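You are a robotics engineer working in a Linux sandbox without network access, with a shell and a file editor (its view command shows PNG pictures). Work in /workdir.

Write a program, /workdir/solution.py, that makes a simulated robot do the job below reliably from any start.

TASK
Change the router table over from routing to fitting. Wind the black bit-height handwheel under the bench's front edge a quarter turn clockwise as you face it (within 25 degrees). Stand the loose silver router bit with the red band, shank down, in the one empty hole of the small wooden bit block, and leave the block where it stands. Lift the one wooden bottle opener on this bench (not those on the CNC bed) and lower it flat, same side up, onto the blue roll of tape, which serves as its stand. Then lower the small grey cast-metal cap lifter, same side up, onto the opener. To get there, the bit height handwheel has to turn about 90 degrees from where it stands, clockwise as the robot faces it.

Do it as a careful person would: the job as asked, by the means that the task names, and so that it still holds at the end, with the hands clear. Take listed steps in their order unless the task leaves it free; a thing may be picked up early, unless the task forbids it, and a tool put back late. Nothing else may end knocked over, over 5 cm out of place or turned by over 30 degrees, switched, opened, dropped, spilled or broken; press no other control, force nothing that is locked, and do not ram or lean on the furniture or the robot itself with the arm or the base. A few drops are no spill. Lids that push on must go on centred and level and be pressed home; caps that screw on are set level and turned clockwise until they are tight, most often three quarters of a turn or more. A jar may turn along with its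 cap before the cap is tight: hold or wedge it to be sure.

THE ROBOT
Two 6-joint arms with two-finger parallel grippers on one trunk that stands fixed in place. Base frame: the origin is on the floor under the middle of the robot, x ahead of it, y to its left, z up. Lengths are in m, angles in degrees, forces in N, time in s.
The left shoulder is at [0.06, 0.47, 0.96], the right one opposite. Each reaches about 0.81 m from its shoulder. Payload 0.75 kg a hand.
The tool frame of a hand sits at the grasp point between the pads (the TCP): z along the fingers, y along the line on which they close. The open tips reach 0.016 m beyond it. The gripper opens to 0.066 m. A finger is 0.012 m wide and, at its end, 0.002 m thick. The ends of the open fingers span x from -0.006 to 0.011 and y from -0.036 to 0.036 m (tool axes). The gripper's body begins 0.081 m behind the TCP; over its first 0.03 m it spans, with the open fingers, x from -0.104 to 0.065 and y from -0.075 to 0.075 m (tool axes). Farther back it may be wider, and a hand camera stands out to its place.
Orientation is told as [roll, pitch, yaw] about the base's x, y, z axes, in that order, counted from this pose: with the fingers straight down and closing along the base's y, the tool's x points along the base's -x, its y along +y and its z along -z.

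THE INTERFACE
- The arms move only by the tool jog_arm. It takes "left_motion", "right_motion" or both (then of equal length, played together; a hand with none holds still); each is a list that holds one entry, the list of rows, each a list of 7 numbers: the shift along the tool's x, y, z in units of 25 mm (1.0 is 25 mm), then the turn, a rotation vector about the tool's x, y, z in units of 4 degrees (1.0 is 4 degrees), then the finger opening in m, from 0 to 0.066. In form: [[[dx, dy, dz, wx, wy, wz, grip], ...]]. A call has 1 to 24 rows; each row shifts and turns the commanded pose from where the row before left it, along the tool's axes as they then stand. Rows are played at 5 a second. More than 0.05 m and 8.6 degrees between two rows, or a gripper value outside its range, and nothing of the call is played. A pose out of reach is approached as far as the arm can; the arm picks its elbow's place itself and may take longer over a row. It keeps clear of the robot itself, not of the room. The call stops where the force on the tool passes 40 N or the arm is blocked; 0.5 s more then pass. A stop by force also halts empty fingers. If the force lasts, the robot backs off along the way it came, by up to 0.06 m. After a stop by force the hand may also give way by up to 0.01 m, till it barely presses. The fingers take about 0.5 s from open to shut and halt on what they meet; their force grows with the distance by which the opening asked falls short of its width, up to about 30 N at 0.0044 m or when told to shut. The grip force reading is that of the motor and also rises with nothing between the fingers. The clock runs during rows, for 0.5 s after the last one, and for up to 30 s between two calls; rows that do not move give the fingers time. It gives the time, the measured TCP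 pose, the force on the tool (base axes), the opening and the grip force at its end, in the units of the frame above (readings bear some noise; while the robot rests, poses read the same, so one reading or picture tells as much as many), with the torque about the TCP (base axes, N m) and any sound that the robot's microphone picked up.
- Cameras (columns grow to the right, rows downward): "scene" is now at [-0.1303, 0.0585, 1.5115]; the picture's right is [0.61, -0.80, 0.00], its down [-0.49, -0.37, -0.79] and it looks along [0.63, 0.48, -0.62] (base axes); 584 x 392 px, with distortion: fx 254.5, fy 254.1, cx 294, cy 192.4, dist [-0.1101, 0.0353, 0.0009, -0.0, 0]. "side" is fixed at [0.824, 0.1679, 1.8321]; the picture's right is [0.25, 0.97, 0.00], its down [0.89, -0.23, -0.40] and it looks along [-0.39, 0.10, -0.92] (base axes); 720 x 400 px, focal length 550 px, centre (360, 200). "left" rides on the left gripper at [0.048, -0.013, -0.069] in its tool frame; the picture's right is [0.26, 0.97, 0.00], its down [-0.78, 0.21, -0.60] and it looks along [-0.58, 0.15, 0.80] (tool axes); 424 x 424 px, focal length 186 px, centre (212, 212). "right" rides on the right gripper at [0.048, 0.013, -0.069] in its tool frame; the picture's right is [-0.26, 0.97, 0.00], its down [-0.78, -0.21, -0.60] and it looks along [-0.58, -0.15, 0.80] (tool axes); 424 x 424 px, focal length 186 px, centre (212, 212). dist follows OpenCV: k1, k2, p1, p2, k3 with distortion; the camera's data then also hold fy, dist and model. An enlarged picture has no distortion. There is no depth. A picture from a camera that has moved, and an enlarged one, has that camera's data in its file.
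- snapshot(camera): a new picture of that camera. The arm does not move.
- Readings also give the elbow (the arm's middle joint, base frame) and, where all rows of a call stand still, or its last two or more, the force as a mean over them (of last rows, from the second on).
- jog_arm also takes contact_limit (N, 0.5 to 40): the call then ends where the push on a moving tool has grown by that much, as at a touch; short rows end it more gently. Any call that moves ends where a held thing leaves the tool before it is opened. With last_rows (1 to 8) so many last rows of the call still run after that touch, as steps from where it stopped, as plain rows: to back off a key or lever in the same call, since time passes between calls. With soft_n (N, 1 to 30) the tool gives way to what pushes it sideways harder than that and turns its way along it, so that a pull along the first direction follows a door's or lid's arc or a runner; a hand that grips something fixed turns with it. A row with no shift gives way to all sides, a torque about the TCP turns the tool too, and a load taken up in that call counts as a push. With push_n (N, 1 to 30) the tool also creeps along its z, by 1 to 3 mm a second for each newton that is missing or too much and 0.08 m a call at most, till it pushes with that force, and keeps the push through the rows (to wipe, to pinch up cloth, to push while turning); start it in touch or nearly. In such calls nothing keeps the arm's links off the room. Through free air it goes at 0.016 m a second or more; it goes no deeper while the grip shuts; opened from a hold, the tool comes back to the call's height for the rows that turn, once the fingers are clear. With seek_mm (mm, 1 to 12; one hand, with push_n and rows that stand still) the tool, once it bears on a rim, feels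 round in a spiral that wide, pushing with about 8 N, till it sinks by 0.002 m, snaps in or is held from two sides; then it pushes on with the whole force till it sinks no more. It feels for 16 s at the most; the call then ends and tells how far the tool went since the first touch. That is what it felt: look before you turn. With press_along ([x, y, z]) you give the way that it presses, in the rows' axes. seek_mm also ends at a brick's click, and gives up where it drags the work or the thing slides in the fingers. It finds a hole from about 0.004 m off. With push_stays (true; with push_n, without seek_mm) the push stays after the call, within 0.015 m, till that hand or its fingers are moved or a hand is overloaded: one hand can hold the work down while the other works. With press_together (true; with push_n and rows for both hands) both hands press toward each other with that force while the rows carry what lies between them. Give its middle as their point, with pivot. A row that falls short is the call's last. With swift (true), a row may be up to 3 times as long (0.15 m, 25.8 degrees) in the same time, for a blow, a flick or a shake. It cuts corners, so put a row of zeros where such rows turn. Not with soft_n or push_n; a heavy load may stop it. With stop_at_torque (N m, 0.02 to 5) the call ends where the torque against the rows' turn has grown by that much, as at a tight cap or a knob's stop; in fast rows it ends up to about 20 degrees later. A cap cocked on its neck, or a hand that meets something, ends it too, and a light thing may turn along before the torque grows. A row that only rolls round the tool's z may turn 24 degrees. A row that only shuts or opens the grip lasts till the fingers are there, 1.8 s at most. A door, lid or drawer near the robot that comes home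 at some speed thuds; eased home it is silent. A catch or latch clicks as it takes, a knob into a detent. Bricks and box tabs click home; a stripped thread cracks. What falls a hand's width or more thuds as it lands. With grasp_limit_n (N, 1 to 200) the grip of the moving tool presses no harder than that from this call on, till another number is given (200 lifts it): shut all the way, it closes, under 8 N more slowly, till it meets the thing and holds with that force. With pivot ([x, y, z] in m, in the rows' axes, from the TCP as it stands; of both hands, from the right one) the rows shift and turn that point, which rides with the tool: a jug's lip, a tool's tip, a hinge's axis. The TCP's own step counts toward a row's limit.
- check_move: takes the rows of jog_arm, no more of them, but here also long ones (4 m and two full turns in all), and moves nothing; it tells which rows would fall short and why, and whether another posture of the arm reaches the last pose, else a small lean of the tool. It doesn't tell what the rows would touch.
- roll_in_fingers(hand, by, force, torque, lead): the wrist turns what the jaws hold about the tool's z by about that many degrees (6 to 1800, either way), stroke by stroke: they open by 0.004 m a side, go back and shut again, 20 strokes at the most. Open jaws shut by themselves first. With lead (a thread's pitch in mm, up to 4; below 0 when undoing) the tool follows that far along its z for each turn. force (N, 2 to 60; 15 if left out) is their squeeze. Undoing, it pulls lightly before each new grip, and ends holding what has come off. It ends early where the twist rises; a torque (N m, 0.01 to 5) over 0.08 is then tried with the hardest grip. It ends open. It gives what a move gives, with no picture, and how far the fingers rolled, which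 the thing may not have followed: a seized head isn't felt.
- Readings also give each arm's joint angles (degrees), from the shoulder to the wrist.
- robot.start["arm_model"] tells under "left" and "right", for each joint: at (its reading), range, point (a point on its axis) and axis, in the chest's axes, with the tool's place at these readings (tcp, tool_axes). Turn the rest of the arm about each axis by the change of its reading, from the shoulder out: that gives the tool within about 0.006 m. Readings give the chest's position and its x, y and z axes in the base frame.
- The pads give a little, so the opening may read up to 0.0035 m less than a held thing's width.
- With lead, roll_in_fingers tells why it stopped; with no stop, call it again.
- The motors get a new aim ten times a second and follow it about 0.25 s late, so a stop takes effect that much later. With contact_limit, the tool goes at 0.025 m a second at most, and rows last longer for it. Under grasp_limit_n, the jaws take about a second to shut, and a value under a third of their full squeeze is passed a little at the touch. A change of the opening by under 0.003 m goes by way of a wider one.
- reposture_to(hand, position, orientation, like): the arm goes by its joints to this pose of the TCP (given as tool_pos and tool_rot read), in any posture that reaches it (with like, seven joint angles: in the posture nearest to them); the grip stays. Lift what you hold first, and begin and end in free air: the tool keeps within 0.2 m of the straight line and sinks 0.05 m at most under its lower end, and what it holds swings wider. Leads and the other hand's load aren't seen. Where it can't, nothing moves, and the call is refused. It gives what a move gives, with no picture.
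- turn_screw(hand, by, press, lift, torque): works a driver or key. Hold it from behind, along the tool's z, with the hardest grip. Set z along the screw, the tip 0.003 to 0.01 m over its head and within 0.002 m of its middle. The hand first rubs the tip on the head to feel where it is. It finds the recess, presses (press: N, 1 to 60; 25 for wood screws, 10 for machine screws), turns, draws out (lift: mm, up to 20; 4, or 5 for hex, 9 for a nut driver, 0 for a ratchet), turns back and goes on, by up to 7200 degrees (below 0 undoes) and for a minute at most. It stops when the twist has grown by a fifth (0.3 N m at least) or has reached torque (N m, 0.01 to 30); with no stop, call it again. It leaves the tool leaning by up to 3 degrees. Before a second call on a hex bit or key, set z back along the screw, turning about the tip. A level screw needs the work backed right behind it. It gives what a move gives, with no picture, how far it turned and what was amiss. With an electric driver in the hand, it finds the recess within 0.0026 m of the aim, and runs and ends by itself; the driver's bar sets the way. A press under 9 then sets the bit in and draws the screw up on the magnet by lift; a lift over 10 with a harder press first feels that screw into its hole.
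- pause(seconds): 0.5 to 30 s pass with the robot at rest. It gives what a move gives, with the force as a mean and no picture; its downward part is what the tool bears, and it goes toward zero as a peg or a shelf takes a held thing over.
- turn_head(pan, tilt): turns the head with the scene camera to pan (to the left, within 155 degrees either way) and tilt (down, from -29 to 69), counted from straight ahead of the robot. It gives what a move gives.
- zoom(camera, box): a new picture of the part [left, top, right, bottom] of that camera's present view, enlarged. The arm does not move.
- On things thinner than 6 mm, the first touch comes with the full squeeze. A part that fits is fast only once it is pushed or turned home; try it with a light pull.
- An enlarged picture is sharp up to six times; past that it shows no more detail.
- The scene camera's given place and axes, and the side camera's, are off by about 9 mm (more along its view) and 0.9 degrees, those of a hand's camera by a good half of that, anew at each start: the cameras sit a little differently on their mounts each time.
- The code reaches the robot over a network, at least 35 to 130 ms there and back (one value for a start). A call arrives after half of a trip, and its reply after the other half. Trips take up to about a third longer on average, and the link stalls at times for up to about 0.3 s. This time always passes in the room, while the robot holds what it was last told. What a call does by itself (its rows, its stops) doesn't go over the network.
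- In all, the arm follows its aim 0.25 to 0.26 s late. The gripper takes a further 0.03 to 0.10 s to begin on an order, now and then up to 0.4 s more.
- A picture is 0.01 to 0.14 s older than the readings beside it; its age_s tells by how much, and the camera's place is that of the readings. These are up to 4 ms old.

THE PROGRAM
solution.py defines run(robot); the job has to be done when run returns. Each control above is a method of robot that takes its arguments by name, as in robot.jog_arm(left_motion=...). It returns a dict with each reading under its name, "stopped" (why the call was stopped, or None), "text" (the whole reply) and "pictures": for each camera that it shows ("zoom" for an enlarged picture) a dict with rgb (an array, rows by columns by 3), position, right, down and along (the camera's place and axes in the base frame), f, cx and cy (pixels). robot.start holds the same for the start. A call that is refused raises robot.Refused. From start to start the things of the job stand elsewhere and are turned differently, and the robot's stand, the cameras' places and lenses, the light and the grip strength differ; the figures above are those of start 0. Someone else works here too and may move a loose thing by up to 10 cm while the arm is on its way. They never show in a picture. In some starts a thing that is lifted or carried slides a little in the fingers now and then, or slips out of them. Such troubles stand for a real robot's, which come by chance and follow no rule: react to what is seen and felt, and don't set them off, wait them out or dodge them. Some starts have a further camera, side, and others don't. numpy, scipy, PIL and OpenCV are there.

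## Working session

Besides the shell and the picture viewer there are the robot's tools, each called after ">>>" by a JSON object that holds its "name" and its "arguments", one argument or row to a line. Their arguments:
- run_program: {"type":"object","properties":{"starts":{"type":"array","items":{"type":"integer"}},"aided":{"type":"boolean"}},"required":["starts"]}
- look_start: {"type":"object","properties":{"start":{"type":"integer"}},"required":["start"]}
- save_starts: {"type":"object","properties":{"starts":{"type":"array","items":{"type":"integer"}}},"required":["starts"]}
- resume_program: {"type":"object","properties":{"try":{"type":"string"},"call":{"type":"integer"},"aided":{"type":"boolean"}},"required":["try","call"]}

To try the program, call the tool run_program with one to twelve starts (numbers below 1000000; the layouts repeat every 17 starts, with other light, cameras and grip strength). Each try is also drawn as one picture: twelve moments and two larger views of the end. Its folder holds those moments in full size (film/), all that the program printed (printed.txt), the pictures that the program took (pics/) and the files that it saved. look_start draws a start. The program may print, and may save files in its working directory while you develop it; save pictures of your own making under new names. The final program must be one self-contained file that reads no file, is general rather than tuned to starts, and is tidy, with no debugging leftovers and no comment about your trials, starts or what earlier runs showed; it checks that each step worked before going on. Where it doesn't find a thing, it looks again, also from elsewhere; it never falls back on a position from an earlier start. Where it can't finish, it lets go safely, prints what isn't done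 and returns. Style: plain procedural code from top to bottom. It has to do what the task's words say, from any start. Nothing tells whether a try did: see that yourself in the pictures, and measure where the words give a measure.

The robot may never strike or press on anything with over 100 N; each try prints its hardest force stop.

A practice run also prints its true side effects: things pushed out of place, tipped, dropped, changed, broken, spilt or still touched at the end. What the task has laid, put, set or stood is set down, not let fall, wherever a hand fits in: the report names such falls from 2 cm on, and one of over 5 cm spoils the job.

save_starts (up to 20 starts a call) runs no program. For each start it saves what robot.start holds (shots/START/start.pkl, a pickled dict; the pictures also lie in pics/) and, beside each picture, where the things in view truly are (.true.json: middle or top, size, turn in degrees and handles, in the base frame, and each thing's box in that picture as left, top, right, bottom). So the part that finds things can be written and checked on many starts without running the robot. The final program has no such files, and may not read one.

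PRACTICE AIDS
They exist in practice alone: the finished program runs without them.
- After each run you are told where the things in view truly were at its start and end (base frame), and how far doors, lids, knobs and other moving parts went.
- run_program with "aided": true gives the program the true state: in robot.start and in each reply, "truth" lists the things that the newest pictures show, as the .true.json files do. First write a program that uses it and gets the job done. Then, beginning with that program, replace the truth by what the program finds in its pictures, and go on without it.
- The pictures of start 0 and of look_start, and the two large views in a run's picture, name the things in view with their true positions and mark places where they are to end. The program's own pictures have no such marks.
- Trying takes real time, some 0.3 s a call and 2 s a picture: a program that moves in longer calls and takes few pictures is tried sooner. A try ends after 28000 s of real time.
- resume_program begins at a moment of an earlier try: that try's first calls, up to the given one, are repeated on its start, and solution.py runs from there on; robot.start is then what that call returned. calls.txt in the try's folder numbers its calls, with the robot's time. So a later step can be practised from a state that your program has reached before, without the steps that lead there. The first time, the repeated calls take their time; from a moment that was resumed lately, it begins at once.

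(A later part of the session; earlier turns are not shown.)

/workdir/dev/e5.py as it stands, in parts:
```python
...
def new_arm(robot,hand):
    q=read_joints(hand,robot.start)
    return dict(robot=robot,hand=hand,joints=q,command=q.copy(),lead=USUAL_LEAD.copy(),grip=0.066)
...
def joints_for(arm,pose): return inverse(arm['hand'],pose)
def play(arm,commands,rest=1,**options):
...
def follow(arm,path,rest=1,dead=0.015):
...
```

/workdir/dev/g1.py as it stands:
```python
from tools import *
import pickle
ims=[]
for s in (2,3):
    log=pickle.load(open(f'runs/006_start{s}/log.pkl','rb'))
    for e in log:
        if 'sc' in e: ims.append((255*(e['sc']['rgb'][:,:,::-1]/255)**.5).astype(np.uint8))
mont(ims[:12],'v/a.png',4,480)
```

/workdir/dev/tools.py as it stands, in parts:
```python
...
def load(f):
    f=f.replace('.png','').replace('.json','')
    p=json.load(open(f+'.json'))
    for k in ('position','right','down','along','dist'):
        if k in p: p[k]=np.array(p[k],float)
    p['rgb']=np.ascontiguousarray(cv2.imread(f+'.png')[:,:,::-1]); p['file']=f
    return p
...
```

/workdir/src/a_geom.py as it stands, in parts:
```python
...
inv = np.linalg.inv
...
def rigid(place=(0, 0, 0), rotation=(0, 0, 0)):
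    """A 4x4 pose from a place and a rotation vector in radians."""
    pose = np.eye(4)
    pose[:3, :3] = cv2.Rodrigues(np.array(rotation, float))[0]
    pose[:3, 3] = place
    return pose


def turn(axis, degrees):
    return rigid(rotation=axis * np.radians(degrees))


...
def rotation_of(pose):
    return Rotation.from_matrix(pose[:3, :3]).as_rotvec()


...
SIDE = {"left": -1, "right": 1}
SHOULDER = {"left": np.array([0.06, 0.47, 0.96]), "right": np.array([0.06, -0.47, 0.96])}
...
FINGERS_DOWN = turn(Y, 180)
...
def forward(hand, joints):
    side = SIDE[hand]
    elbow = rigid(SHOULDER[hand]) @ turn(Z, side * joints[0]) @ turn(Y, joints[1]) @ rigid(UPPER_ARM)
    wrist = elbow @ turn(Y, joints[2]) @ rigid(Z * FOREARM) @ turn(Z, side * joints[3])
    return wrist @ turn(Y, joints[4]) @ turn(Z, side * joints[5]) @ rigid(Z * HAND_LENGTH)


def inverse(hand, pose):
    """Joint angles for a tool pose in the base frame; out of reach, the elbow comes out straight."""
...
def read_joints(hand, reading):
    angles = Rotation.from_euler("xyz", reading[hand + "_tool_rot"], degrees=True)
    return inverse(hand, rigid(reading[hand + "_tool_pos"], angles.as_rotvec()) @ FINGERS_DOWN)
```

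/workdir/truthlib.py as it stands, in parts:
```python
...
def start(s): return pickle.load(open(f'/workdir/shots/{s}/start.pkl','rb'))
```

>>> {"name": "run_program", "arguments": {
  "starts": [2],
  "aided": true
}}

```text
start 2: the program ran to its end; ended at 144 s after 76 calls; force stops 0; side effects: none; picture: runs/007_start2/film.png
truly, at the start (base frame, m): bit height handwheel middle [0.425, -0.31, 0.749], turned to -0.0 degrees (shut 0.0, open 360.0); straight bit middle [0.522, -0.008, 0.834], turned 90.0 degrees; fourth bit hole top [0.57, -0.126, 0.838], turned 0.0 degrees; rounded bottle opener middle [0.486, 0.281, 0.839], turned 85.0 degrees; masking tape middle [0.641, 0.19, 0.842], turned 3.0 degrees; cast cap lifter middle [0.517, 0.082, 0.841], turned 169.0 degrees; ball-nose bit middle [0.57, -0.102, 0.871], turned 0.0 degrees; v-groove bit middle [0.57, -0.078, 0.869], turned 0.0 degrees; end mill middle [0.57, -0.054, 0.871], turned 0.0 degrees; bit block middle [0.57, -0.09, 0.845], turned -90.0 degrees
truly, at the end (base frame, m): bit height handwheel middle [0.425, -0.31, 0.749], turned to -0.0 degrees (shut 0.0, open 360.0); straight bit middle [0.522, -0.008, 0.834], turned 90.0 degrees; fourth bit hole top [0.57, -0.126, 0.838], turned 0.0 degrees; rounded bottle opener middle [0.486, 0.281, 0.839], turned 85.0 degrees; masking tape middle [0.641, 0.19, 0.842], turned 3.0 degrees; cast cap lifter middle [0.517, 0.082, 0.841], turned 169.0 degrees; v-groove bit middle [0.57, -0.078, 0.869], turned 0.0 degrees; bit block middle [0.57, -0.09, 0.845], turned -90.0 degrees; guide bearing middle [0.825, -0.07, 0.84], turned to 0.0 degrees (shut 0.0, open 360.0); round-over bit middle [0.825, -0.07, 0.826], turned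 to 0.0 degrees (shut 0.0, open 360.0); infeed featherboard knob middle [0.916, -0.22, 0.918], turned to 0.0 degrees (shut 0.0, open 180.0); infeed featherboard middle [0.938, -0.219, 0.907], slid to 0.0 (shut 0.0, open 0.022); router switch middle [0.869, -0.55, 0.887], turned to -0.0 degrees (shut 0.0, open 30.0); router fence middle [0.965, -0.07, 0.869], slid to 0.0 (shut 0.0, open 0.113)
truly, parts that move: bit height handwheel turns from 0 (shut) to 360 (open) degrees: -0 at the start, -0 to -0 on the way, -0 at the end; round-over bit turns from 0 (shut) to 360 (open) degrees: 0 at the start, 0 to 0 on the way, 0 at the end; infeed featherboard knob turns from 0 (shut) to 180 (open) degrees: 0 at the start, 0 to 0 on the way, 0 at the end; infeed featherboard slides from 0 (shut) to 22 (open) mm: 0 at the start, 0 to 0 on the way, 0 at the end; router switch turns from 0 (shut) to 30 (open) degrees: -0 at the start, -0 to -0 on the way, -0 at the end; router fence slides from 0 (shut) to 113 (open) mm: 0 at the start, 0 to 0 on the way, 0 at the end; guide bearing turns from 0 (shut) to 360 (open) degrees: 0 at the start, 0 to 0 on the way, 0 at the end
 0.47 1.19] [ 0.18 -0.53  0.49] [-1.22  1.47 -2.21] [-0.62  0.27 -1.11] [ 1.48 -1.33  2.19] dq [-0.22 -0.09 -0.27  0.43  0.05 -0.21]
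[ 0.56 -2.92 -0.59] [0.86 0.78 1.01] [ 0.06 -0.92  0.21] [-1.24  1.48 -0.99] [ 0.76 -0.02  0.71] dq [-0.05  0.01 -0.05 -0.27 -0.14  0.38]
[ 0.93 -1.19  0.47] [-1.37 -0.29 -0.93] [0.53 1.11 1.67] [ 0.43 -0.19  0.07] [ 0.03 -1.19 -0.53] dq [-0.17  0.01 -0.13  1.02  0.14 -0.98]
  pause 1 [-0.07 -1.39 -0.33]
  pause 3 [-0.37 -1.89  0.07]
  pause 10 [-0.47 -2.09  2.57]
[[ 0.06 -2.57 -0.57 -0.82  0.04  0.52]
 [ 0.07 -0.35  0.03 -0.6  -0.09 -0.23]]
[ 0.95 -0.78  1.91] [ 0.75 -0.78  0.71] [-0.95  0.12 -1.89] [0.75 0.42 0.21] [1.15 0.82 1.11] dq [ 0.02  0.04 -0.02 -0.97 -0.3   0.25]
[-1.42  0.07 -1.77] [-1.22  1.07 -1.17] [-0.02  0.07 -0.17] [ 0.18 -0.23  0.63] [ 0.48 -1.13  0.53] dq [-0.11 -0.03 -0.06  0.1   0.11  0.51]
[ 0.27 -0.67 -0.64] [1.37 0.73 0.76] [-1.03  1.13 -1.34] [0.17 0.43 1.96] [-0.93 -0.97 -0.04] dq [ 0.07 -0.14  0.3  -0.62  0.18  0.78]
  pause 1 [-0.83 -1.17 -0.54]
  pause 3 [-1.03 -1.47 -1.84]
  pause 10 [-1.63 -1.97 -4.24]
[[-0.16 -2.71 -0.49  0.03 -0.1  -0.19]
 [ 0.23 -0.14 -0.09  0.22  0.05 -0.34]]
[-1.89  0.29 -0.9 ] [ 0.21 -1.81 -0.9 ] [ 0.51 -0.11 -0.4 ] [1.21 0.89 1.4 ] [0.01 0.39 0.1 ] dq [ 0.15  0.07 -0.01 -0.67  0.21  0.45]
[-0.2  -0.   -3.55] [-0.1  -0.3  -1.65] [-0.1   1.7   1.25] [-0.4  -0.1   0.05] [-0.4  -0.2   0.15] dq [ 0.01 -0.06  0.01  0.24  0.11 -0.1 ]
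[0.82 1.36 1.53] [-0.38 -0.24 -0.67] [-1.18 -0.54 -1.57] [1.92 1.16 2.43] [ 1.42 -0.14  2.33] dq [ 0.   -0.05 -0.08 -1.07 -0.04  0.45]
  pause 1 [ 1.12 -0.44  2.43]
  pause 3 [ 0.62 -0.54  3.03]
  pause 10 [ 0.32 -1.14  4.93]
[[-0.17 -2.69 -0.34  0.36 -0.11 -0.77]
 [ 0.15 -0.43  0.    0.52  0.15 -0.44]]
[-0.28 -0.64  0.13] dq [-0.14 -0.13  0.06  0.65 -0.14 -0.88]
       [-8.6, -3.4, 3.2]
[-0.38 -0.04 -0.67] dq [-0.08 -0.05  0.17  0.16 -0.29 -0.41]
       [-0.3, 0.3, 6.0]
[-0.28  0.26  0.73] dq [ 0.05 -0.1   0.07 -0.16 -0.01  0.54]
       [1.4, 0.3, 4.9]
[ 1.02 -2.04 -0.57] dq [-0.21  0.09 -0.03 -0.14  0.02 -0.05]
       [-0.3, -0.2, 4.7]
[ 0.22 -0.64  0.13] dq [-0.02  0.04 -0.15  0.31  0.28 -0.39]
       [1.5, 1.7, 5.4]
[-0.48  0.46  0.63] dq [ 0.03 -0.13  0.08  0.14 -0.1  -0.  ]
       [2.1, 1.7, 6.6]
[-0.78  0.96 -1.17] dq [ 0.06  0.03  0.16 -0.04 -0.25  0.21]
       [-0.1, 0.7, 5.3]
[ 0.02  0.06 -0.87] dq [ 0.01  0.1   0.03 -0.25 -0.03 -0.04]
       [-3.6, -2.7, 4.3]
[[ 0.03 -2.69 -0.34  0.33  0.23 -0.77]
 [ 0.19 -0.28 -0.23 -0.13  0.15 -0.29]]
```

```bash
cd /workdir; head -14 runs/007_start2/printed.txt; python3 - <<'E'
s=open('dev/e5.py').read()
s=s[:s.index('def run')]
open('dev/m0.py','w').write(s)
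open('dev/e6.py','w').write('''
import pickle
def run(robot):
    arm=new_arm(robot,'right'); l=new_arm(robot,'left')
    follow(l,list(np.linspace(l['joints'],[-30,-20,100,0,100,0],20)[1:]))
    T=rigid([0.58,-0.25,0.97])@turn(Y,-50)@FINGERS_DOWN
    r=robot.reposture_to(hand='right',position=T[:3,3].tolist(),orientation=[0,-50,0],like=robot.start['right_joint angles'])
    q0=joints_for(arm,T); arm['command']=q0; log=[]
    def note(r):
        q=read_joints('right',r); log.append((r['time_s'],arm['command']-q0,q-q0,np.array(r['right_tool_pos'])-T[:3,3],r['right_ft_force']))
    def watch(L):
        for sec in L: note(robot.pause(seconds=sec))
    note(r); watch([.5,.5,1,2,5,10,20,30,30])
    for d in (0.2,0.4,0.2,1,3,0,-3,0):
        play(arm,[q0+d*np.array([1,-1,-1,1,1,1])],0); note(arm['r']); watch([.5,.5,1,2,5,10,20,30])
    pickle.dump(log,open('log.pkl','wb'))
''')
E
cat src/a_geom.py dev/m0.py dev/e6.py > solution.py
```

```text
5.5 [-0.07 -0.11 -0.02  0.2   0.04 -0.08]
[-3.  -3.1 -7.7] [ 0.5  2.  -1.1] [-4.4 -2.3 -8.4] [ 0.7 -1.3 -1.2] dq [-0.24  0.08  0.07  0.11 -0.3  -0.  ]
[ 30.7   21.04  97.04 -56.44  27.86  74.22] [[-0.06 -2.42 -0.94 -0.36  0.02 -0.12]
 [ 0.14  0.08  0.25 -0.14 -0.25  0.14]]
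[0.9  1.53 0.14] [-0.1   0.63 -0.76] [-0.2   0.83  0.04] [-1.4   0.13  0.04] [-0.4  -1.77 -3.46] dq [ 0.    0.27  0.2  -0.63  0.3   0.67]
  pause 1 [-0.   -1.67 -3.26]
  pause 3 [ 0.6  -1.37 -2.86]
  pause 10 [ 1.2  -0.77 -3.06]
[[-0.13 -2.64 -0.87  0.28  0.02  0.65]
 [ 0.14 -0.19 -0.06 -0.62  0.25 -0.36]]
[0.68 0.47 1.19] [ 0.18 -0.53  0.49] [-1.22  1.47 -2.21] [-0.62  0.27 -1.11] [ 1.48 -1.33  2.19] dq [-0.22 -0.09 -0.27  0.43  0.05 -0.21]
[ 0.56 -2.92 -0.59] [0.86 0.78 1.01] [ 0.06 -0.92  0.21] [-1.24  1.48 -0.99] [ 0.76 -0.02  0.71] dq [-0.05  0.01 -0.05 -0.27 -0.14  0.38]
[ 0.93 -1.19  0.47] [-1.37 -0.29 -0.93] [0.53 1.11 1.67] [ 0.43 -0.19  0.07] [ 0.03 -1.19 -0.53] dq [-0.17  0.01 -0.13  1.02  0.14 -0.98]
  pause 1 [-0.07 -1.39 -0.33]
```

>>> {"name": "run_program", "arguments": {
  "starts": [2],
  "aided": true
}}

```text
start 2: the program ran to its end; ended at 704 s after 83 calls; force stops 0; side effects: none; picture: runs/008_start2/film.png
truly, at the start (base frame, m): bit height handwheel middle [0.425, -0.31, 0.749], turned to -0.0 degrees (shut 0.0, open 360.0); straight bit middle [0.522, -0.008, 0.834], turned 90.0 degrees; fourth bit hole top [0.57, -0.126, 0.838], turned 0.0 degrees; rounded bottle opener middle [0.486, 0.281, 0.839], turned 85.0 degrees; masking tape middle [0.641, 0.19, 0.842], turned 3.0 degrees; cast cap lifter middle [0.517, 0.082, 0.841], turned 169.0 degrees; ball-nose bit middle [0.57, -0.102, 0.871], turned 0.0 degrees; v-groove bit middle [0.57, -0.078, 0.869], turned 0.0 degrees; end mill middle [0.57, -0.054, 0.871], turned 0.0 degrees; bit block middle [0.57, -0.09, 0.845], turned -90.0 degrees
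truly, at the end (base frame, m): bit height handwheel middle [0.425, -0.31, 0.749], turned to -0.0 degrees (shut 0.0, open 360.0); straight bit middle [0.522, -0.008, 0.834], turned 90.0 degrees; fourth bit hole top [0.57, -0.126, 0.838], turned 0.0 degrees; rounded bottle opener middle [0.486, 0.281, 0.839], turned 85.0 degrees; masking tape middle [0.641, 0.19, 0.842], turned 3.0 degrees; cast cap lifter middle [0.517, 0.082, 0.841], turned 169.0 degrees; v-groove bit middle [0.57, -0.078, 0.869], turned 0.0 degrees; bit block middle [0.57, -0.09, 0.845], turned -90.0 degrees; guide bearing middle [0.825, -0.07, 0.84], turned to 0.0 degrees (shut 0.0, open 360.0); round-over bit middle [0.825, -0.07, 0.826], turned to 0.0 degrees (shut 0.0, open 360.0); infeed featherboard knob middle [0.916, -0.22, 0.918], turned to 0.0 degrees (shut 0.0, open 180.0); infeed featherboard middle [0.938, -0.219, 0.907], slid to 0.0 (shut 0.0, open 0.022); router switch middle [0.869, -0.55, 0.887], turned to -0.0 degrees (shut 0.0, open 30.0); router fence middle [0.965, -0.07, 0.869], slid to 0.0 (shut 0.0, open 0.113)
truly, parts that move: bit height handwheel turns from 0 (shut) to 360 (open) degrees: -0 at the start, -0 to -0 on the way, -0 at the end; round-over bit turns from 0 (shut) to 360 (open) degrees: 0 at the start, 0 to 0 on the way, 0 at the end; infeed featherboard knob turns from 0 (shut) to 180 (open) degrees: 0 at the start, 0 to 0 on the way, 0 at the end; infeed featherboard slides from 0 (shut) to 22 (open) mm: 0 at the start, 0 to 0 on the way, 0 at the end; router switch turns from 0 (shut) to 30 (open) degrees: -0 at the start, -0 to -0 on the way, -0 at the end; router fence slides from 0 (shut) to 113 (open) mm: 0 at the start, 0 to 0 on the way, 0 at the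 end; guide bearing turns from 0 (shut) to 360 (open) degrees: 0 at the start, 0 to 0 on the way, 0 at the end
```

```bash
cd /workdir; python3 - <<'E'
import pickle,numpy as np
L=pickle.load(open('runs/008_start2/log.pkl','rb'))
f=lambda a,k:' '.join(k%x for x in a)
for t,c,q,p,F in L: print('%6.1f'%t,'%4.1f'%c[0],'|',f(q-c,'%5.2f'),'|',f(p*1e3,'%6.1f'),'|',f(F,'%5.1f'))
E
```

```text
   6.6  0.0 |  0.20  0.18 -0.11  0.44  0.36 -0.03 |   -1.1    1.2   -1.9 |   1.2   2.0   6.9
   7.7  0.0 |  0.20  0.22 -0.06  0.31  0.33  0.05 |   -1.1    1.1   -2.4 |   0.4   2.0   6.1
   8.7  0.0 |  0.21  0.29 -0.13  0.41  0.47 -0.02 |   -1.1    1.0   -2.9 |  -0.1   0.9   4.5
  10.2  0.0 |  0.17  0.28 -0.00  0.34  0.29 -0.01 |   -1.2    0.8   -3.4 |   0.1   0.9   4.8
  12.8  0.0 |  0.20  0.39 -0.02  0.31  0.39  0.07 |   -1.3    0.8   -4.4 |  -2.7  -1.0   4.6
  18.3  0.0 |  0.14  0.38  0.19  0.24  0.28  0.11 |   -1.7    0.1   -5.6 |  -1.4  -0.4   3.6
  28.9  0.0 |  0.10  0.62  0.12  0.31  0.33  0.03 |   -1.4   -0.2   -7.6 |  -2.6  -1.4   2.6
  49.4  0.0 |  0.06  0.73  0.31  0.14  0.10  0.12 |   -1.6   -0.4   -9.6 |  -2.5  -1.2   2.1
  79.9  0.0 |  0.00  0.92  0.22  0.34  0.17 -0.05 |   -1.3   -0.8  -11.1 |  -0.1  -1.8   1.0
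 110.5  0.0 |  0.04  1.06  0.18  0.18  0.16  0.09 |   -1.1   -0.4  -11.9 |  -0.5  -0.2   0.5
 111.2  0.2 | -0.15  1.28  0.31  0.17  0.10 -0.22 |   -1.2   -0.5  -12.0 |  -2.9  -4.7  -1.8
 112.3  0.2 | -0.17  1.25  0.31  0.29  0.02 -0.34 |   -1.2   -0.3  -11.8 |  -3.5  -3.4  -2.4
 113.3  0.2 | -0.13  1.28  0.22  0.30  0.15 -0.29 |   -1.1   -0.2  -11.6 |  -3.3  -2.7  -2.3
 114.9  0.2 | -0.10  1.26  0.27  0.06  0.11 -0.06 |   -1.1   -0.1  -11.4 |  -2.7  -3.3  -1.6
 117.4  0.2 | -0.07  1.20  0.30  0.09  0.16 -0.07 |   -1.4    0.0  -11.1 |  -1.8  -1.5  -1.8
 123.0  0.2 | -0.08  1.17  0.24  0.28  0.11 -0.28 |   -1.3    0.3  -10.6 |   0.4  -1.5  -2.2
 133.5  0.2 | -0.04  1.15  0.21  0.13  0.13 -0.14 |   -1.2    0.6  -10.1 |   0.6  -0.6   0.3
 154.0  0.2 |  0.02  1.16  0.14  0.13  0.28 -0.06 |   -1.3    0.8   -9.8 |  -0.1   0.2  -1.0
 184.6  0.2 | -0.00  1.11  0.19  0.21  0.17 -0.14 |   -1.4    0.9   -9.7 |   0.4  -0.2  -0.3
 185.3  0.4 | -0.16  1.32  0.40  0.11  0.07 -0.25 |   -1.8    1.0  -10.1 |  -0.6  -2.1  -2.6
 186.4  0.4 | -0.15  1.32  0.38  0.13  0.09 -0.28 |   -1.8    1.1  -10.0 |   0.8  -1.9  -2.9
 187.4  0.4 | -0.14  1.32  0.35  0.17  0.12 -0.32 |   -1.8    1.2   -9.8 |  -0.3  -0.8  -2.3
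 188.9  0.4 | -0.13  1.31  0.32  0.22  0.16 -0.37 |   -1.8    1.3   -9.6 |  -0.3  -0.8  -2.6
 191.5  0.4 | -0.10  1.29  0.29  0.27  0.21 -0.41 |   -1.9    1.5   -9.3 |   0.2  -0.3  -1.7
 197.0  0.4 | -0.03  1.28  0.19  0.31  0.39 -0.38 |   -2.0    1.8   -8.8 |  -0.2  -0.5  -1.6
 207.6  0.4 | -0.03  1.22  0.21  0.28  0.29 -0.37 |   -1.9    2.0   -8.1 |   0.4   0.8  -1.4
 228.1  0.4 | -0.01  1.18  0.13  0.25  0.32 -0.31 |   -1.7    2.3   -7.2 |  -0.7  -0.3  -0.1
 258.7  0.4 |  0.01  1.18  0.04  0.37  0.37 -0.37 |   -1.6    2.6   -6.8 |  -1.0   0.4   0.2
 259.4  0.2 |  0.15  0.99 -0.11  0.42  0.36 -0.32 |   -1.2    2.5   -6.8 |   3.9   3.7   2.0
 260.4  0.2 |  0.09  0.96 -0.04  0.61  0.28 -0.64 |   -1.4    2.2   -7.2 |   3.2   3.6   1.6
 261.5  0.2 |  0.08  0.97 -0.01  0.56  0.25 -0.59 |   -1.4    2.1   -7.4 |   2.5   3.7   2.1
 263.0  0.2 |  0.12  0.99 -0.00  0.43  0.35 -0.44 |   -1.5    2.0   -7.6 |   2.6   3.3   1.3
 265.6  0.2 |  0.08  0.96  0.09  0.37  0.28 -0.39 |   -1.6    1.6   -7.8 |   0.7   1.9   1.4
 271.1  0.2 |  0.03  0.97  0.13  0.52  0.26 -0.53 |   -1.7    1.3   -8.3 |   1.2   0.9   1.4
 281.6  0.2 |  0.02  0.98  0.23  0.38  0.17 -0.37 |   -1.8    1.1   -8.9 |  -0.3   0.6   0.2
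 302.2  0.2 | -0.02  0.99  0.20  0.61  0.20 -0.60 |   -1.8    0.9   -9.1 |  -0.5   0.3  -0.3
 332.7  0.2 | -0.02  1.01  0.21  0.56  0.17 -0.55 |   -1.8    0.9   -9.3 |  -0.2  -0.7  -1.0
 333.5  1.0 | -0.11  1.76  0.76 -0.15 -0.03 -0.03 |   -4.2    6.0   -7.7 |  -3.8  -5.5  -5.8
 334.5  1.0 | -0.06  1.75  0.71 -0.26 -0.00  0.15 |   -4.1    6.5   -7.1 |  -3.2  -3.9  -5.1
 335.6  1.0 | -0.05  1.74  0.63 -0.15  0.03  0.09 |   -4.0    6.7   -6.7 |   0.7  -1.7  -5.4
 337.1  1.0 | -0.05  1.74  0.61 -0.29  0.01  0.19 |   -3.7    6.7   -6.3 |   1.1  -0.6  -4.4
 339.6  1.0 | -0.04  1.66  0.59 -0.16  0.06  0.12 |   -3.9    6.8   -5.6 |   2.1   0.4  -4.5
 345.2  1.0 | -0.03  1.58  0.51 -0.08  0.03 -0.01 |   -3.7    7.2   -4.4 |   2.2   0.6  -3.2
 355.8  1.0 |  0.08  1.50  0.39 -0.29  0.21  0.28 |   -3.6    7.7   -2.7 |   3.1   0.5  -1.9
 376.3  1.0 |  0.11  1.35  0.34 -0.14  0.21  0.15 |   -3.7    8.2   -1.0 |   3.0   1.5  -1.0
 406.9  1.0 |  0.10  1.15  0.37 -0.08  0.23  0.15 |   -3.9    8.0    0.6 |   1.2   0.4  -0.4
 407.6  3.0 | -0.31  2.59  0.96 -0.23 -0.46 -0.26 |   -8.6   22.6   12.3 |   1.6  -1.3  -8.6
 408.7  3.0 | -0.20  2.51  0.69  0.06 -0.19 -0.26 |   -8.7   23.5   14.3 |   0.9  -1.1  -8.7
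 409.7  3.0 | -0.19  2.49  0.59  0.20 -0.13 -0.36 |   -8.6   23.7   15.0 |   2.2  -0.4  -8.2
 411.2  3.0 | -0.18  2.44  0.53  0.14 -0.11 -0.29 |   -8.4   23.8   15.9 |   2.2   1.3  -7.5
 413.8  3.0 | -0.18  2.37  0.45  0.21 -0.15 -0.36 |   -8.2   24.2   17.2 |   3.6   1.5  -7.0
 419.3  3.0 | -0.17  2.23  0.22  0.64 -0.00 -0.60 |   -8.1   24.6   19.5 |   2.9   0.3  -6.3
 429.9  3.0 | -0.10  2.03  0.09  0.45  0.09 -0.39 |   -7.9   25.0   22.5 |   3.8   2.5  -3.1
 450.4  3.0 | -0.07  1.69  0.02  0.55  0.25 -0.46 |   -8.2   24.9   26.0 |   2.8   1.5  -1.4
 480.9  3.0 | -0.07  1.45 -0.04  0.60  0.24 -0.52 |   -8.2   25.0   28.7 |   2.2   1.4  -1.2
 481.9  0.0 |  0.20  0.23 -0.23  0.25  0.21  0.17 |   -0.3    1.8   -1.2 |   0.9   1.6   5.6
 482.9  0.0 |  0.19  0.44 -0.28  0.35  0.27 -0.12 |   -0.2    1.7   -3.0 |  -0.8   0.6   5.0
 484.0  0.0 |  0.20  0.48 -0.27  0.20  0.34  0.05 |   -0.2    1.5   -3.4 |   0.1   0.8   4.7
 485.5  0.0 |  0.14  0.48 -0.20  0.38  0.22 -0.19 |   -0.3    1.3   -4.0 |  -2.0   0.6   4.1
 488.2  0.0 |  0.17  0.55 -0.09  0.06  0.23  0.18 |   -0.5    1.1   -5.0 |  -1.6  -0.3   3.2
 493.7  0.0 |  0.10  0.60 -0.07  0.35  0.23 -0.16 |   -0.6    0.6   -6.0 |  -2.8  -1.2   4.4
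 504.2  0.0 |  0.09  0.77 -0.06  0.20  0.26 -0.03 |   -0.5    0.3   -7.6 |  -2.3  -1.3   2.7
 524.8  0.0 |  0.07  1.01 -0.10  0.29  0.24 -0.18 |   -0.3    0.3   -9.7 |  -2.1  -1.0   1.5
 555.3  0.0 |  0.05  1.11 -0.03  0.15  0.27 -0.06 |   -0.4   -0.2  -11.1 |  -1.5  -0.4   0.8
 556.3 -3.0 |  0.39  0.24 -0.05 -0.36  0.36  0.64 |    2.3  -24.2  -45.5 |   2.0   2.2   6.2
 557.3 -3.0 |  0.33  0.39 -0.01 -0.48  0.22  0.56 |    2.5  -24.5  -47.0 |  -1.2   1.7   5.5
 558.4 -3.0 |  0.31  0.40  0.06 -0.61  0.16  0.69 |    2.4  -24.7  -47.4 |  -0.3   0.2   4.5
 559.9 -3.0 |  0.36  0.41  0.10 -0.78  0.26  0.90 |    2.2  -24.8  -47.6 |  -1.5  -0.2   5.0
 562.5 -3.0 |  0.33  0.52  0.06 -0.69  0.23  0.81 |    2.3  -24.9  -48.5 |  -1.8  -0.7   3.4
 568.0 -3.0 |  0.24  0.54  0.24 -0.73  0.03  0.78 |    2.0  -25.5  -49.7 |  -1.8  -1.5   2.9
 578.5 -3.0 |  0.21  0.67  0.26 -0.65  0.10  0.70 |    1.8  -26.0  -51.2 |  -2.8  -0.8   3.1
 599.1 -3.0 |  0.20  0.91  0.23 -0.63  0.07  0.66 |    1.8  -26.0  -53.3 |  -2.7  -0.9   1.8
 629.6 -3.0 |  0.04  0.98  0.39 -0.41 -0.16  0.62 |    1.5  -27.0  -55.2 |  -0.7  -0.3   0.5
 630.6  0.0 | -0.08  2.59  0.77 -0.20  0.19 -0.15 |   -2.9   -3.4  -30.4 |   0.7  -1.2  -9.1
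 631.6  0.0 | -0.03  2.55  0.54  0.21  0.32 -0.38 |   -2.7   -2.6  -29.1 |   1.5  -1.1  -9.0
 632.6  0.0 |  0.01  2.54  0.48  0.06  0.42 -0.17 |   -2.5   -2.5  -28.5 |   2.2   0.6  -9.2
 634.2  0.0 |  0.00  2.47  0.44  0.10  0.36 -0.25 |   -2.3   -2.2  -27.5 |   2.4   0.4  -8.2
 636.7  0.0 |  0.03  2.45  0.30  0.14  0.41 -0.26 |   -1.9   -1.8  -26.5 |   4.1   1.7  -7.9
 642.3  0.0 |  0.04  2.24  0.17  0.32  0.45 -0.46 |   -1.6   -1.3  -23.8 |   4.8   1.7  -6.0
 652.8  0.0 |  0.03  1.93  0.17  0.53  0.37 -0.50 |   -1.7   -1.0  -21.0 |   5.0   3.0  -4.0
 673.4  0.0 |  0.08  1.58  0.18  0.29  0.40 -0.19 |   -1.6   -0.8  -17.4 |   3.0   2.2  -2.4
 703.9  0.0 |  0.03  1.25  0.13  0.57  0.39 -0.46 |   -1.5   -0.9  -14.2 |   1.3   0.9  -1.8
```

```bash
cd /workdir; cat > dev/e7.py <<'E'
import pickle
def run(robot):
    A={h:new_arm(robot,h) for h in SIDE}; PARK=np.array([-30,-20,100,0,100,0.]); rng=np.random.default_rng(0); log=[]
    for a in A.values(): follow(a,list(np.linspace(a['joints'],PARK,20)[1:]))
    for h,arm in A.items():
        T=forward(h,PARK); robot.reposture_to(hand=h,position=T[:3,3].tolist(),orientation=Rotation.from_matrix((T@FINGERS_DOWN)[:3,:3]).as_euler('xyz',degrees=True).tolist(),like=np.insert(PARK,2,0).tolist()); arm['command']=PARK
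        n=0
        while n<10:
            az=rng.uniform(-10,35)*SIDE[h]
            T=rigid(SHOULDER[h])@turn(Z,az)@rigid([rng.uniform(.3,.68),0,rng.uniform(0.02,.06)])@turn(Z,rng.uniform(-40,40))@turn(Y,-rng.uniform(-10,60))@FINGERS_DOWN
            q0=inverse(h,T)
            if q0[2]<35 or not 25<q0[4]<115: continue
            n+=1
            def note(r,tag): log.append(dict(h=h,n=n,tag=tag,t=r['time_s'],c=arm['command'],q=read_joints(h,r),j=np.delete(r[h+'_joint angles'],2),F=r.get(h+'_mean force',r[h+'_ft_force']),M=r[h+'_moment']))
            s=np.array([1,-1,-1,1,1,1])
            play(arm,list(np.linspace(arm['command'],q0+4*s,15)[1:]),0)
            play(arm,[q0],3); note(arm['r'],'a')
            play(arm,[q0+4*s],3); note(arm['r'],'b')
            q=arm['joints']; c=q+np.array([.12,-1.5,-.4,.2,-.4,.15])
            play(arm,[c],3); note(arm['r'],'c')
            for sec in (2,4,8,16,30): note(robot.pause(seconds=sec),'c')
        follow(arm,list(np.linspace(arm['joints'],PARK,20)[1:]))
    pickle.dump(log,open('log.pkl','wb'))
E
cat src/a_geom.py dev/m0.py dev/e7.py > solution.py
```

```text
(no output)
```

>>> {"name": "run_program", "arguments": {
  "starts": [1,11,4],
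  "aided": true
}}

```text
start 1: the program ran to its end; ended at 1439 s after 187 calls; force stops 0; side effects: none; picture: runs/009_start1/film.png
truly, at the start (base frame, m): bit height handwheel middle [0.475, -0.16, 0.749], turned to -0.0 degrees (shut 0.0, open 360.0); straight bit middle [0.572, 0.143, 0.834], turned 90.0 degrees; fourth bit hole top [0.62, 0.024, 0.838], turned 0.0 degrees; rounded bottle opener middle [0.55, 0.41, 0.839], turned -90.0 degrees; masking tape middle [0.691, 0.345, 0.842], turned -90.0 degrees; cast cap lifter middle [0.669, 0.175, 0.841], turned -30.0 degrees; ball-nose bit middle [0.62, 0.048, 0.871], turned 0.0 degrees; v-groove bit middle [0.62, 0.072, 0.869], turned 0.0 degrees; bit block middle [0.62, 0.06, 0.845], turned -90.0 degrees; end mill middle [0.62, 0.096, 0.871], turned 0.0 degrees
truly, at the end (base frame, m): bit height handwheel middle [0.475, -0.16, 0.749], turned to -0.0 degrees (shut 0.0, open 360.0); straight bit middle [0.572, 0.143, 0.834], turned 90.0 degrees; fourth bit hole top [0.62, 0.024, 0.838], turned 0.0 degrees; rounded bottle opener middle [0.55, 0.41, 0.839], turned -90.0 degrees; masking tape middle [0.691, 0.345, 0.842], turned -90.0 degrees; cast cap lifter middle [0.669, 0.175, 0.841], turned -30.0 degrees
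truly, parts that move: bit height handwheel turns from 0 (shut) to 360 (open) degrees: -0 at the start, -0 to -0 on the way, -0 at the end; router switch turns from 0 (shut) to 30 (open) degrees: -0 at the start, -0 to -0 on the way, -0 at the end; sander pad turns from 0 (shut) to 360 (open) degrees: -0 at the start, -0 to -0 on the way, -0 at the end; infeed featherboard knob turns from 0 (shut) to 180 (open) degrees: 0 at the start, 0 to 0 on the way, 0 at the end; round-over bit turns from 0 (shut) to 360 (open) degrees: 0 at the start, 0 to 0 on the way, 0 at the end; infeed featherboard slides from 0 (shut) to 22 (open) mm: 0 at the start, 0 to 0 on the way, 0 at the end; router fence slides from 0 (shut) to 113 (open) mm: 0 at the start, 0 to 0 on the way, 0 at the end

start 11: the program ran to its end; ended at 1439 s after 187 calls; force stops 0; side effects: none; picture: runs/009_start11/film.png
truly, at the start (base frame, m): bit height handwheel middle [0.525, -0.01, 0.749], turned to -0.0 degrees (shut 0.0, open 360.0); straight bit middle [0.622, 0.292, 0.834], turned 90.0 degrees; fourth bit hole top [0.67, 0.174, 0.838], turned 0.0 degrees; rounded bottle opener middle [0.564, 0.569, 0.839], turned 89.0 degrees; masking tape middle [0.737, 0.564, 0.842], turned 10.0 degrees; cast cap lifter middle [0.645, 0.365, 0.841], turned -160.0 degrees; ball-nose bit middle [0.67, 0.198, 0.871], turned 0.0 degrees
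truly, at the end (base frame, m): bit height handwheel middle [0.525, -0.01, 0.749], turned to -0.0 degrees (shut 0.0, open 360.0); straight bit middle [0.622, 0.292, 0.834], turned 90.0 degrees; fourth bit hole top [0.67, 0.174, 0.838], turned 0.0 degrees; rounded bottle opener middle [0.564, 0.569, 0.839], turned 89.0 degrees; masking tape middle [0.737, 0.564, 0.842], turned 10.0 degrees; cast cap lifter middle [0.645, 0.365, 0.841], turned -160.0 degrees
truly, parts that move: bit height handwheel turns from 0 (shut) to 360 (open) degrees: -0 at the start, -0 to -0 on the way, -0 at the end; sander pad turns from 0 (shut) to 360 (open) degrees: -0 at the start, -0 to -0 on the way, -0 at the end; router switch turns from 0 (shut) to 30 (open) degrees: -0 at the start, -0 to -0 on the way, -0 at the end; infeed featherboard knob turns from 0 (shut) to 180 (open) degrees: 0 at the start, 0 to 0 on the way, 0 at the end

start 4: the program ran to its end; ended at 1449 s after 186 calls; force stops 0; side effects: none; picture: runs/009_start4/film.png
truly, at the start (base frame, m): bit height handwheel middle [0.425, -0.21, 0.749], turned to -0.0 degrees (shut 0.0, open 360.0); straight bit middle [0.522, 0.093, 0.834], turned 90.0 degrees; fourth bit hole top [0.57, -0.026, 0.838], turned 0.0 degrees; rounded bottle opener middle [0.5, 0.36, 0.839], turned -90.0 degrees; masking tape middle [0.661, 0.271, 0.842], turned -92.0 degrees; cast cap lifter middle [0.628, 0.157, 0.841], turned 175.0 degrees; ball-nose bit middle [0.57, -0.002, 0.871], turned 0.0 degrees; v-groove bit middle [0.57, 0.022, 0.869], turned 0.0 degrees; end mill middle [0.57, 0.046, 0.871], turned 0.0 degrees; bit block middle [0.57, 0.01, 0.845], turned -90.0 degrees
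truly, at the end (base frame, m): bit height handwheel middle [0.425, -0.21, 0.749], turned to -0.0 degrees (shut 0.0, open 360.0); straight bit middle [0.522, 0.093, 0.834], turned 90.0 degrees; fourth bit hole top [0.57, -0.026, 0.838], turned 0.0 degrees; rounded bottle opener middle [0.5, 0.36, 0.839], turned -90.0 degrees; masking tape middle [0.661, 0.271, 0.842], turned -92.0 degrees; cast cap lifter middle [0.628, 0.157, 0.841], turned 175.0 degrees
truly, parts that move: bit height handwheel turns from 0 (shut) to 360 (open) degrees: -0 at the start, -0 to -0 on the way, -0 at the end; sander switch slides from 0 (shut) to 14 (open) mm: 0 at the start, 0 to 0 on the way, 0 at the end; router switch turns from 0 (shut) to 30 (open) degrees: -0 at the start, -0 to -0 on the way, -0 at the end; infeed featherboard knob turns from 0 (shut) to 180 (open) degrees: 0 at the start, 0 to 0 on the way, 0 at the end; sander pad turns from 0 (shut) to 360 (open) degrees: -0 at the start, -0 to -0 on the way, -0 at the end; infeed featherboard slides from 0 (shut) to 22 (open) mm: 0 at the start, 0 to 0 on the way, 0 at the end; round-over bit turns from 0 (shut) to 360 (open) degrees: 0 at the start, 0 to 0 on the way, 0 at the end; router fence slides from 0 (shut) to 113 (open) mm: 0 at the start, 0 to 0 on the way, 0 at the end
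```

```bash
cd /workdir; cat > dev/j1.py <<'E'
exec(open('src/a_geom.py').read())
import pickle,glob
np.set_printoptions(precision=2,suppress=True,linewidth=200)
def jac(h,q):
    T=forward(h,q); return np.array([np.r_[(U[:3,3]-T[:3,3]),rotation_of(U@inv(T))]/np.radians(.01) for U in [forward(h,q+.01*e) for e in np.eye(6)]]).T
def levers(q):
    a=np.radians(q); e=0.0595*np.cos(a[1])+.3*np.sin(a[1]); f=.3*np.sin(a[1]+a[2]); T=forward('right',q*[0,1,1,1,1,1]); return e,f,T[0,2]*.2
for f in sorted(glob.glob('runs/009*/log.pkl')):
    L=pickle.load(open(f,'rb'))
    for h in SIDE:
        E=[e for e in L if e['h']==h]
        print(f,h,'j-q',np.mean([e['j']-e['q'] for e in E],0),np.std([e['j']-e['q'] for e in E],0))
        for n in range(1,11):
            G=[e for e in E if e['n']==n]
            if '_start1/' in f or n<3: print(np.array(levers(G[0]['q'])),'a',G[0]['q']-G[0]['c'],'b',G[1]['q']-G[1]['c'],'end',G[-1]['q']-G[-1]['c'])
E
python3 dev/j1.py
```

```text
runs/009_start1/log.pkl left j-q [ 0.   -0.   -0.02 -0.02  0.04 -0.03] [0.04 0.04 0.06 0.08 0.06 0.09]
[0.04 0.26 0.08] a [ 0.08  0.08  0.04  0.18  0.27 -0.32] b [-0.06  1.59  0.84 -0.49 -0.37 -0.2 ] end [-0.01  0.88  0.38 -0.08 -0.05 -0.24]
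[-0.07  0.29  0.07] a [ 0.34 -0.24 -0.12 -0.26  0.24  0.39] b [ 0.22  0.84  0.89 -0.72 -0.51  0.39] end [ 0.11  0.52  0.22 -0.5  -0.03  0.17]
[-0.05  0.29  0.1 ] a [ 0.43 -0.15  0.14 -0.26  0.28  0.47] b [-0.03  1.07  1.01 -0.16 -0.03  0.1 ] end [-0.02  0.41  0.64 -0.1  -0.18 -0.  ]
[0.08 0.29 0.08] a [0.17 0.06 0.04 0.1  0.17 0.24] b [-0.2   1.83  0.84 -0.05 -0.16 -0.39] end [-0.09  0.95  0.24  0.19  0.06 -0.09]
[0.15 0.3  0.04] a [ 0.17  0.33 -0.24  0.24  0.43  0.15] b [-0.31  2.14  0.74  0.21 -0.13 -0.51] end [-0.03  1.16 -0.02  0.13  0.28 -0.04]
[0.07 0.29 0.06] a [-0.06  0.06  0.19  0.37 -0.14  0.02] b [ 0.1   1.76  0.67 -0.3  -0.01  0.22] end [ 0.08  0.89  0.44 -0.04 -0.02 -0.13]
[0.   0.27 0.09] a [ 0.13  0.24 -0.2   0.38  0.28 -0.05] b [-0.17  1.37  0.96 -0.02 -0.28 -0.5 ] end [ 0.06  0.6   0.47 -0.03 -0.29 -0.21]
[0.06 0.3  0.04] a [ 0.04  0.12 -0.06  0.2   0.01 -0.  ] b [-0.1   1.73  0.82 -0.29 -0.23  0.01] end [-0.08  0.89  0.23  0.02  0.1  -0.24]
[ 0.19  0.3  -0.02] a [ 0.09  0.6  -0.54  0.15  0.47  0.22] b [-0.25  2.3   0.58  0.06 -0.09 -0.21] end [ 0.02  0.98  0.63 -0.06 -0.42 -0.03]
[0.05 0.29 0.04] a [ 0.02  0.    0.07  0.24  0.01 -0.1 ] b [-0.2   1.6   0.9  -0.21 -0.12 -0.02] end [-0.09  0.79  0.48 -0.06 -0.13 -0.15]
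runs/009_start1/log.pkl right j-q [-0.01  0.   -0.02 -0.    0.04 -0.04] [0.04 0.04 0.05 0.07 0.06 0.06]
[ 0.09  0.3  -0.01] a [ 0.07 -0.    0.04  0.22  0.01  0.1 ] b [-0.11  1.85  0.79 -0.08 -0.2   0.18] end [ 0.1   0.79  0.56 -0.09 -0.22 -0.17]
[0.18 0.3  0.05] a [ 0.19  0.73 -0.4   0.01  0.49  0.05] b [-0.07  2.6   0.35 -0.38  0.24  0.01] end [ 0.15  1.2   0.05 -0.37  0.4   0.04]
[0.13 0.3  0.06] a [0.18 0.21 0.29 0.   0.09 0.06] b [-0.03  2.07  0.72 -0.37  0.04 -0.1 ] end [-0.02  1.09  0.23  0.07  0.33 -0.18]
[0.17 0.3  0.1 ] a [ 0.12  0.3  -0.14  0.59  0.39 -0.18] b [-0.14  2.7   0.2   0.    0.31  0.03] end [-0.01  1.21  0.25  0.01 -0.04  0.22]
[0.24 0.29 0.13] a [ 0.14  0.63 -0.24 -0.3   0.31  0.48] b [-0.25  2.75  0.73 -0.29  0.08 -0.  ] end [ 0.01  1.28  0.62  0.04 -0.31 -0.3 ]
[-0.04  0.28  0.09] a [-0.08 -0.02 -0.13 -0.75  0.68  0.53] b [-0.06  1.18  0.38 -1.03  0.07  0.49] end [ 0.13  0.57  0.12 -0.66 -0.    0.41]
[0.07 0.3  0.02] a [ 0.06  0.14 -0.28  0.21  0.47  0.2 ] b [-0.06  1.97  0.36 -0.22  0.11 -0.07] end [ 0.1   0.95  0.06 -0.15  0.25 -0.04]
[0.08 0.29 0.09] a [ 0.17 -0.    0.11  0.21  0.32  0.27] b [-0.31  1.75  0.65  0.48  0.14 -0.7 ] end [ 0.1   1.04  0.04 -0.03  0.49  0.04]
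[-0.06  0.28  0.06] a [ 0.14 -0.23 -0.18  0.61  0.44 -0.25] b [-0.04  1.01  0.82 -0.05 -0.22 -0.19] end [ 0.07  0.71  0.01  0.22  0.42 -0.08]
[0.14 0.3  0.03] a [ 0.18  0.22 -0.16  0.04  0.37  0.14] b [-0.21  1.94  0.79 -0.16  0.06 -0.22] end [-0.02  1.04  0.23 -0.18  0.24 -0.16]
runs/009_start11/log.pkl left j-q [ 0.   -0.01 -0.02 -0.02  0.05 -0.03] [0.04 0.04 0.05 0.06 0.06 0.07]
[0.04 0.26 0.08] a [ 0.28 -0.29  0.35 -0.12 -0.08 -0.01] b [-0.28  1.47  1.36 -0.31 -0.18 -0.41] end [-0.07  0.63  0.87  0.1  -0.18 -0.44]
[-0.07  0.29  0.07] a [ 0.1  -0.15 -0.04  0.19  0.18 -0.2 ] b [ 0.24  1.08  0.9  -0.49 -0.26 -0.01] end [ 0.55  0.53  0.26 -0.51 -0.19  0.65]
runs/009_start11/log.pkl right j-q [ 0.   -0.01 -0.01 -0.01  0.04 -0.05] [0.04 0.04 0.06 0.07 0.07 0.08]
[ 0.09  0.3  -0.01] a [ 0.2   0.24 -0.31  0.04  0.25  0.15] b [-0.19  1.84  0.81 -0.16 -0.05 -0.2 ] end [-0.09  0.79  0.42 -0.18 -0.05 -0.14]
[0.18 0.3  0.06] a [ 0.18 -0.08  0.5   0.1   0.08  0.17] b [-0.    2.3   1.23 -0.36 -0.08 -0.02] end [ 0.2   1.07  0.52 -0.37  0.06 -0.02]
runs/009_start4/log.pkl left j-q [ 0.   -0.   -0.02 -0.02  0.05 -0.04] [0.04 0.04 0.05 0.08 0.06 0.08]
[0.04 0.26 0.08] a [ 0.03  0.17 -0.2   0.2   0.39  0.  ] b [ 0.23  1.29  0.44 -0.71 -0.12  0.68] end [ 0.39  0.51  0.09 -0.72 -0.16  0.78]
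[-0.08  0.29  0.07] a [-0.61 -0.57  0.13 -0.05  0.79 -0.16] b [ 0.42  0.87  1.02 -0.55 -0.73  0.47] end [ 0.5   0.32  0.36 -0.64 -0.27  0.48]
runs/009_start4/log.pkl right j-q [-0.01 -0.   -0.02 -0.    0.04 -0.06] [0.04 0.04 0.06 0.07 0.06 0.07]
[ 0.09  0.3  -0.01] a [ 0.14 -0.09  0.36  0.33 -0.15 -0.04] b [-0.14  1.97  0.51 -0.16  0.11 -0.13] end [ 0.24  0.73  0.54 -0.11 -0.25  0.07]
[0.18 0.3  0.06] a [ 0.28 -0.    0.67  0.02 -0.27  0.22] b [ 0.09  2.02  1.2  -0.41 -0.35  0.25] end [ 0.22  1.    0.52 -0.46  0.06  0.04]
```

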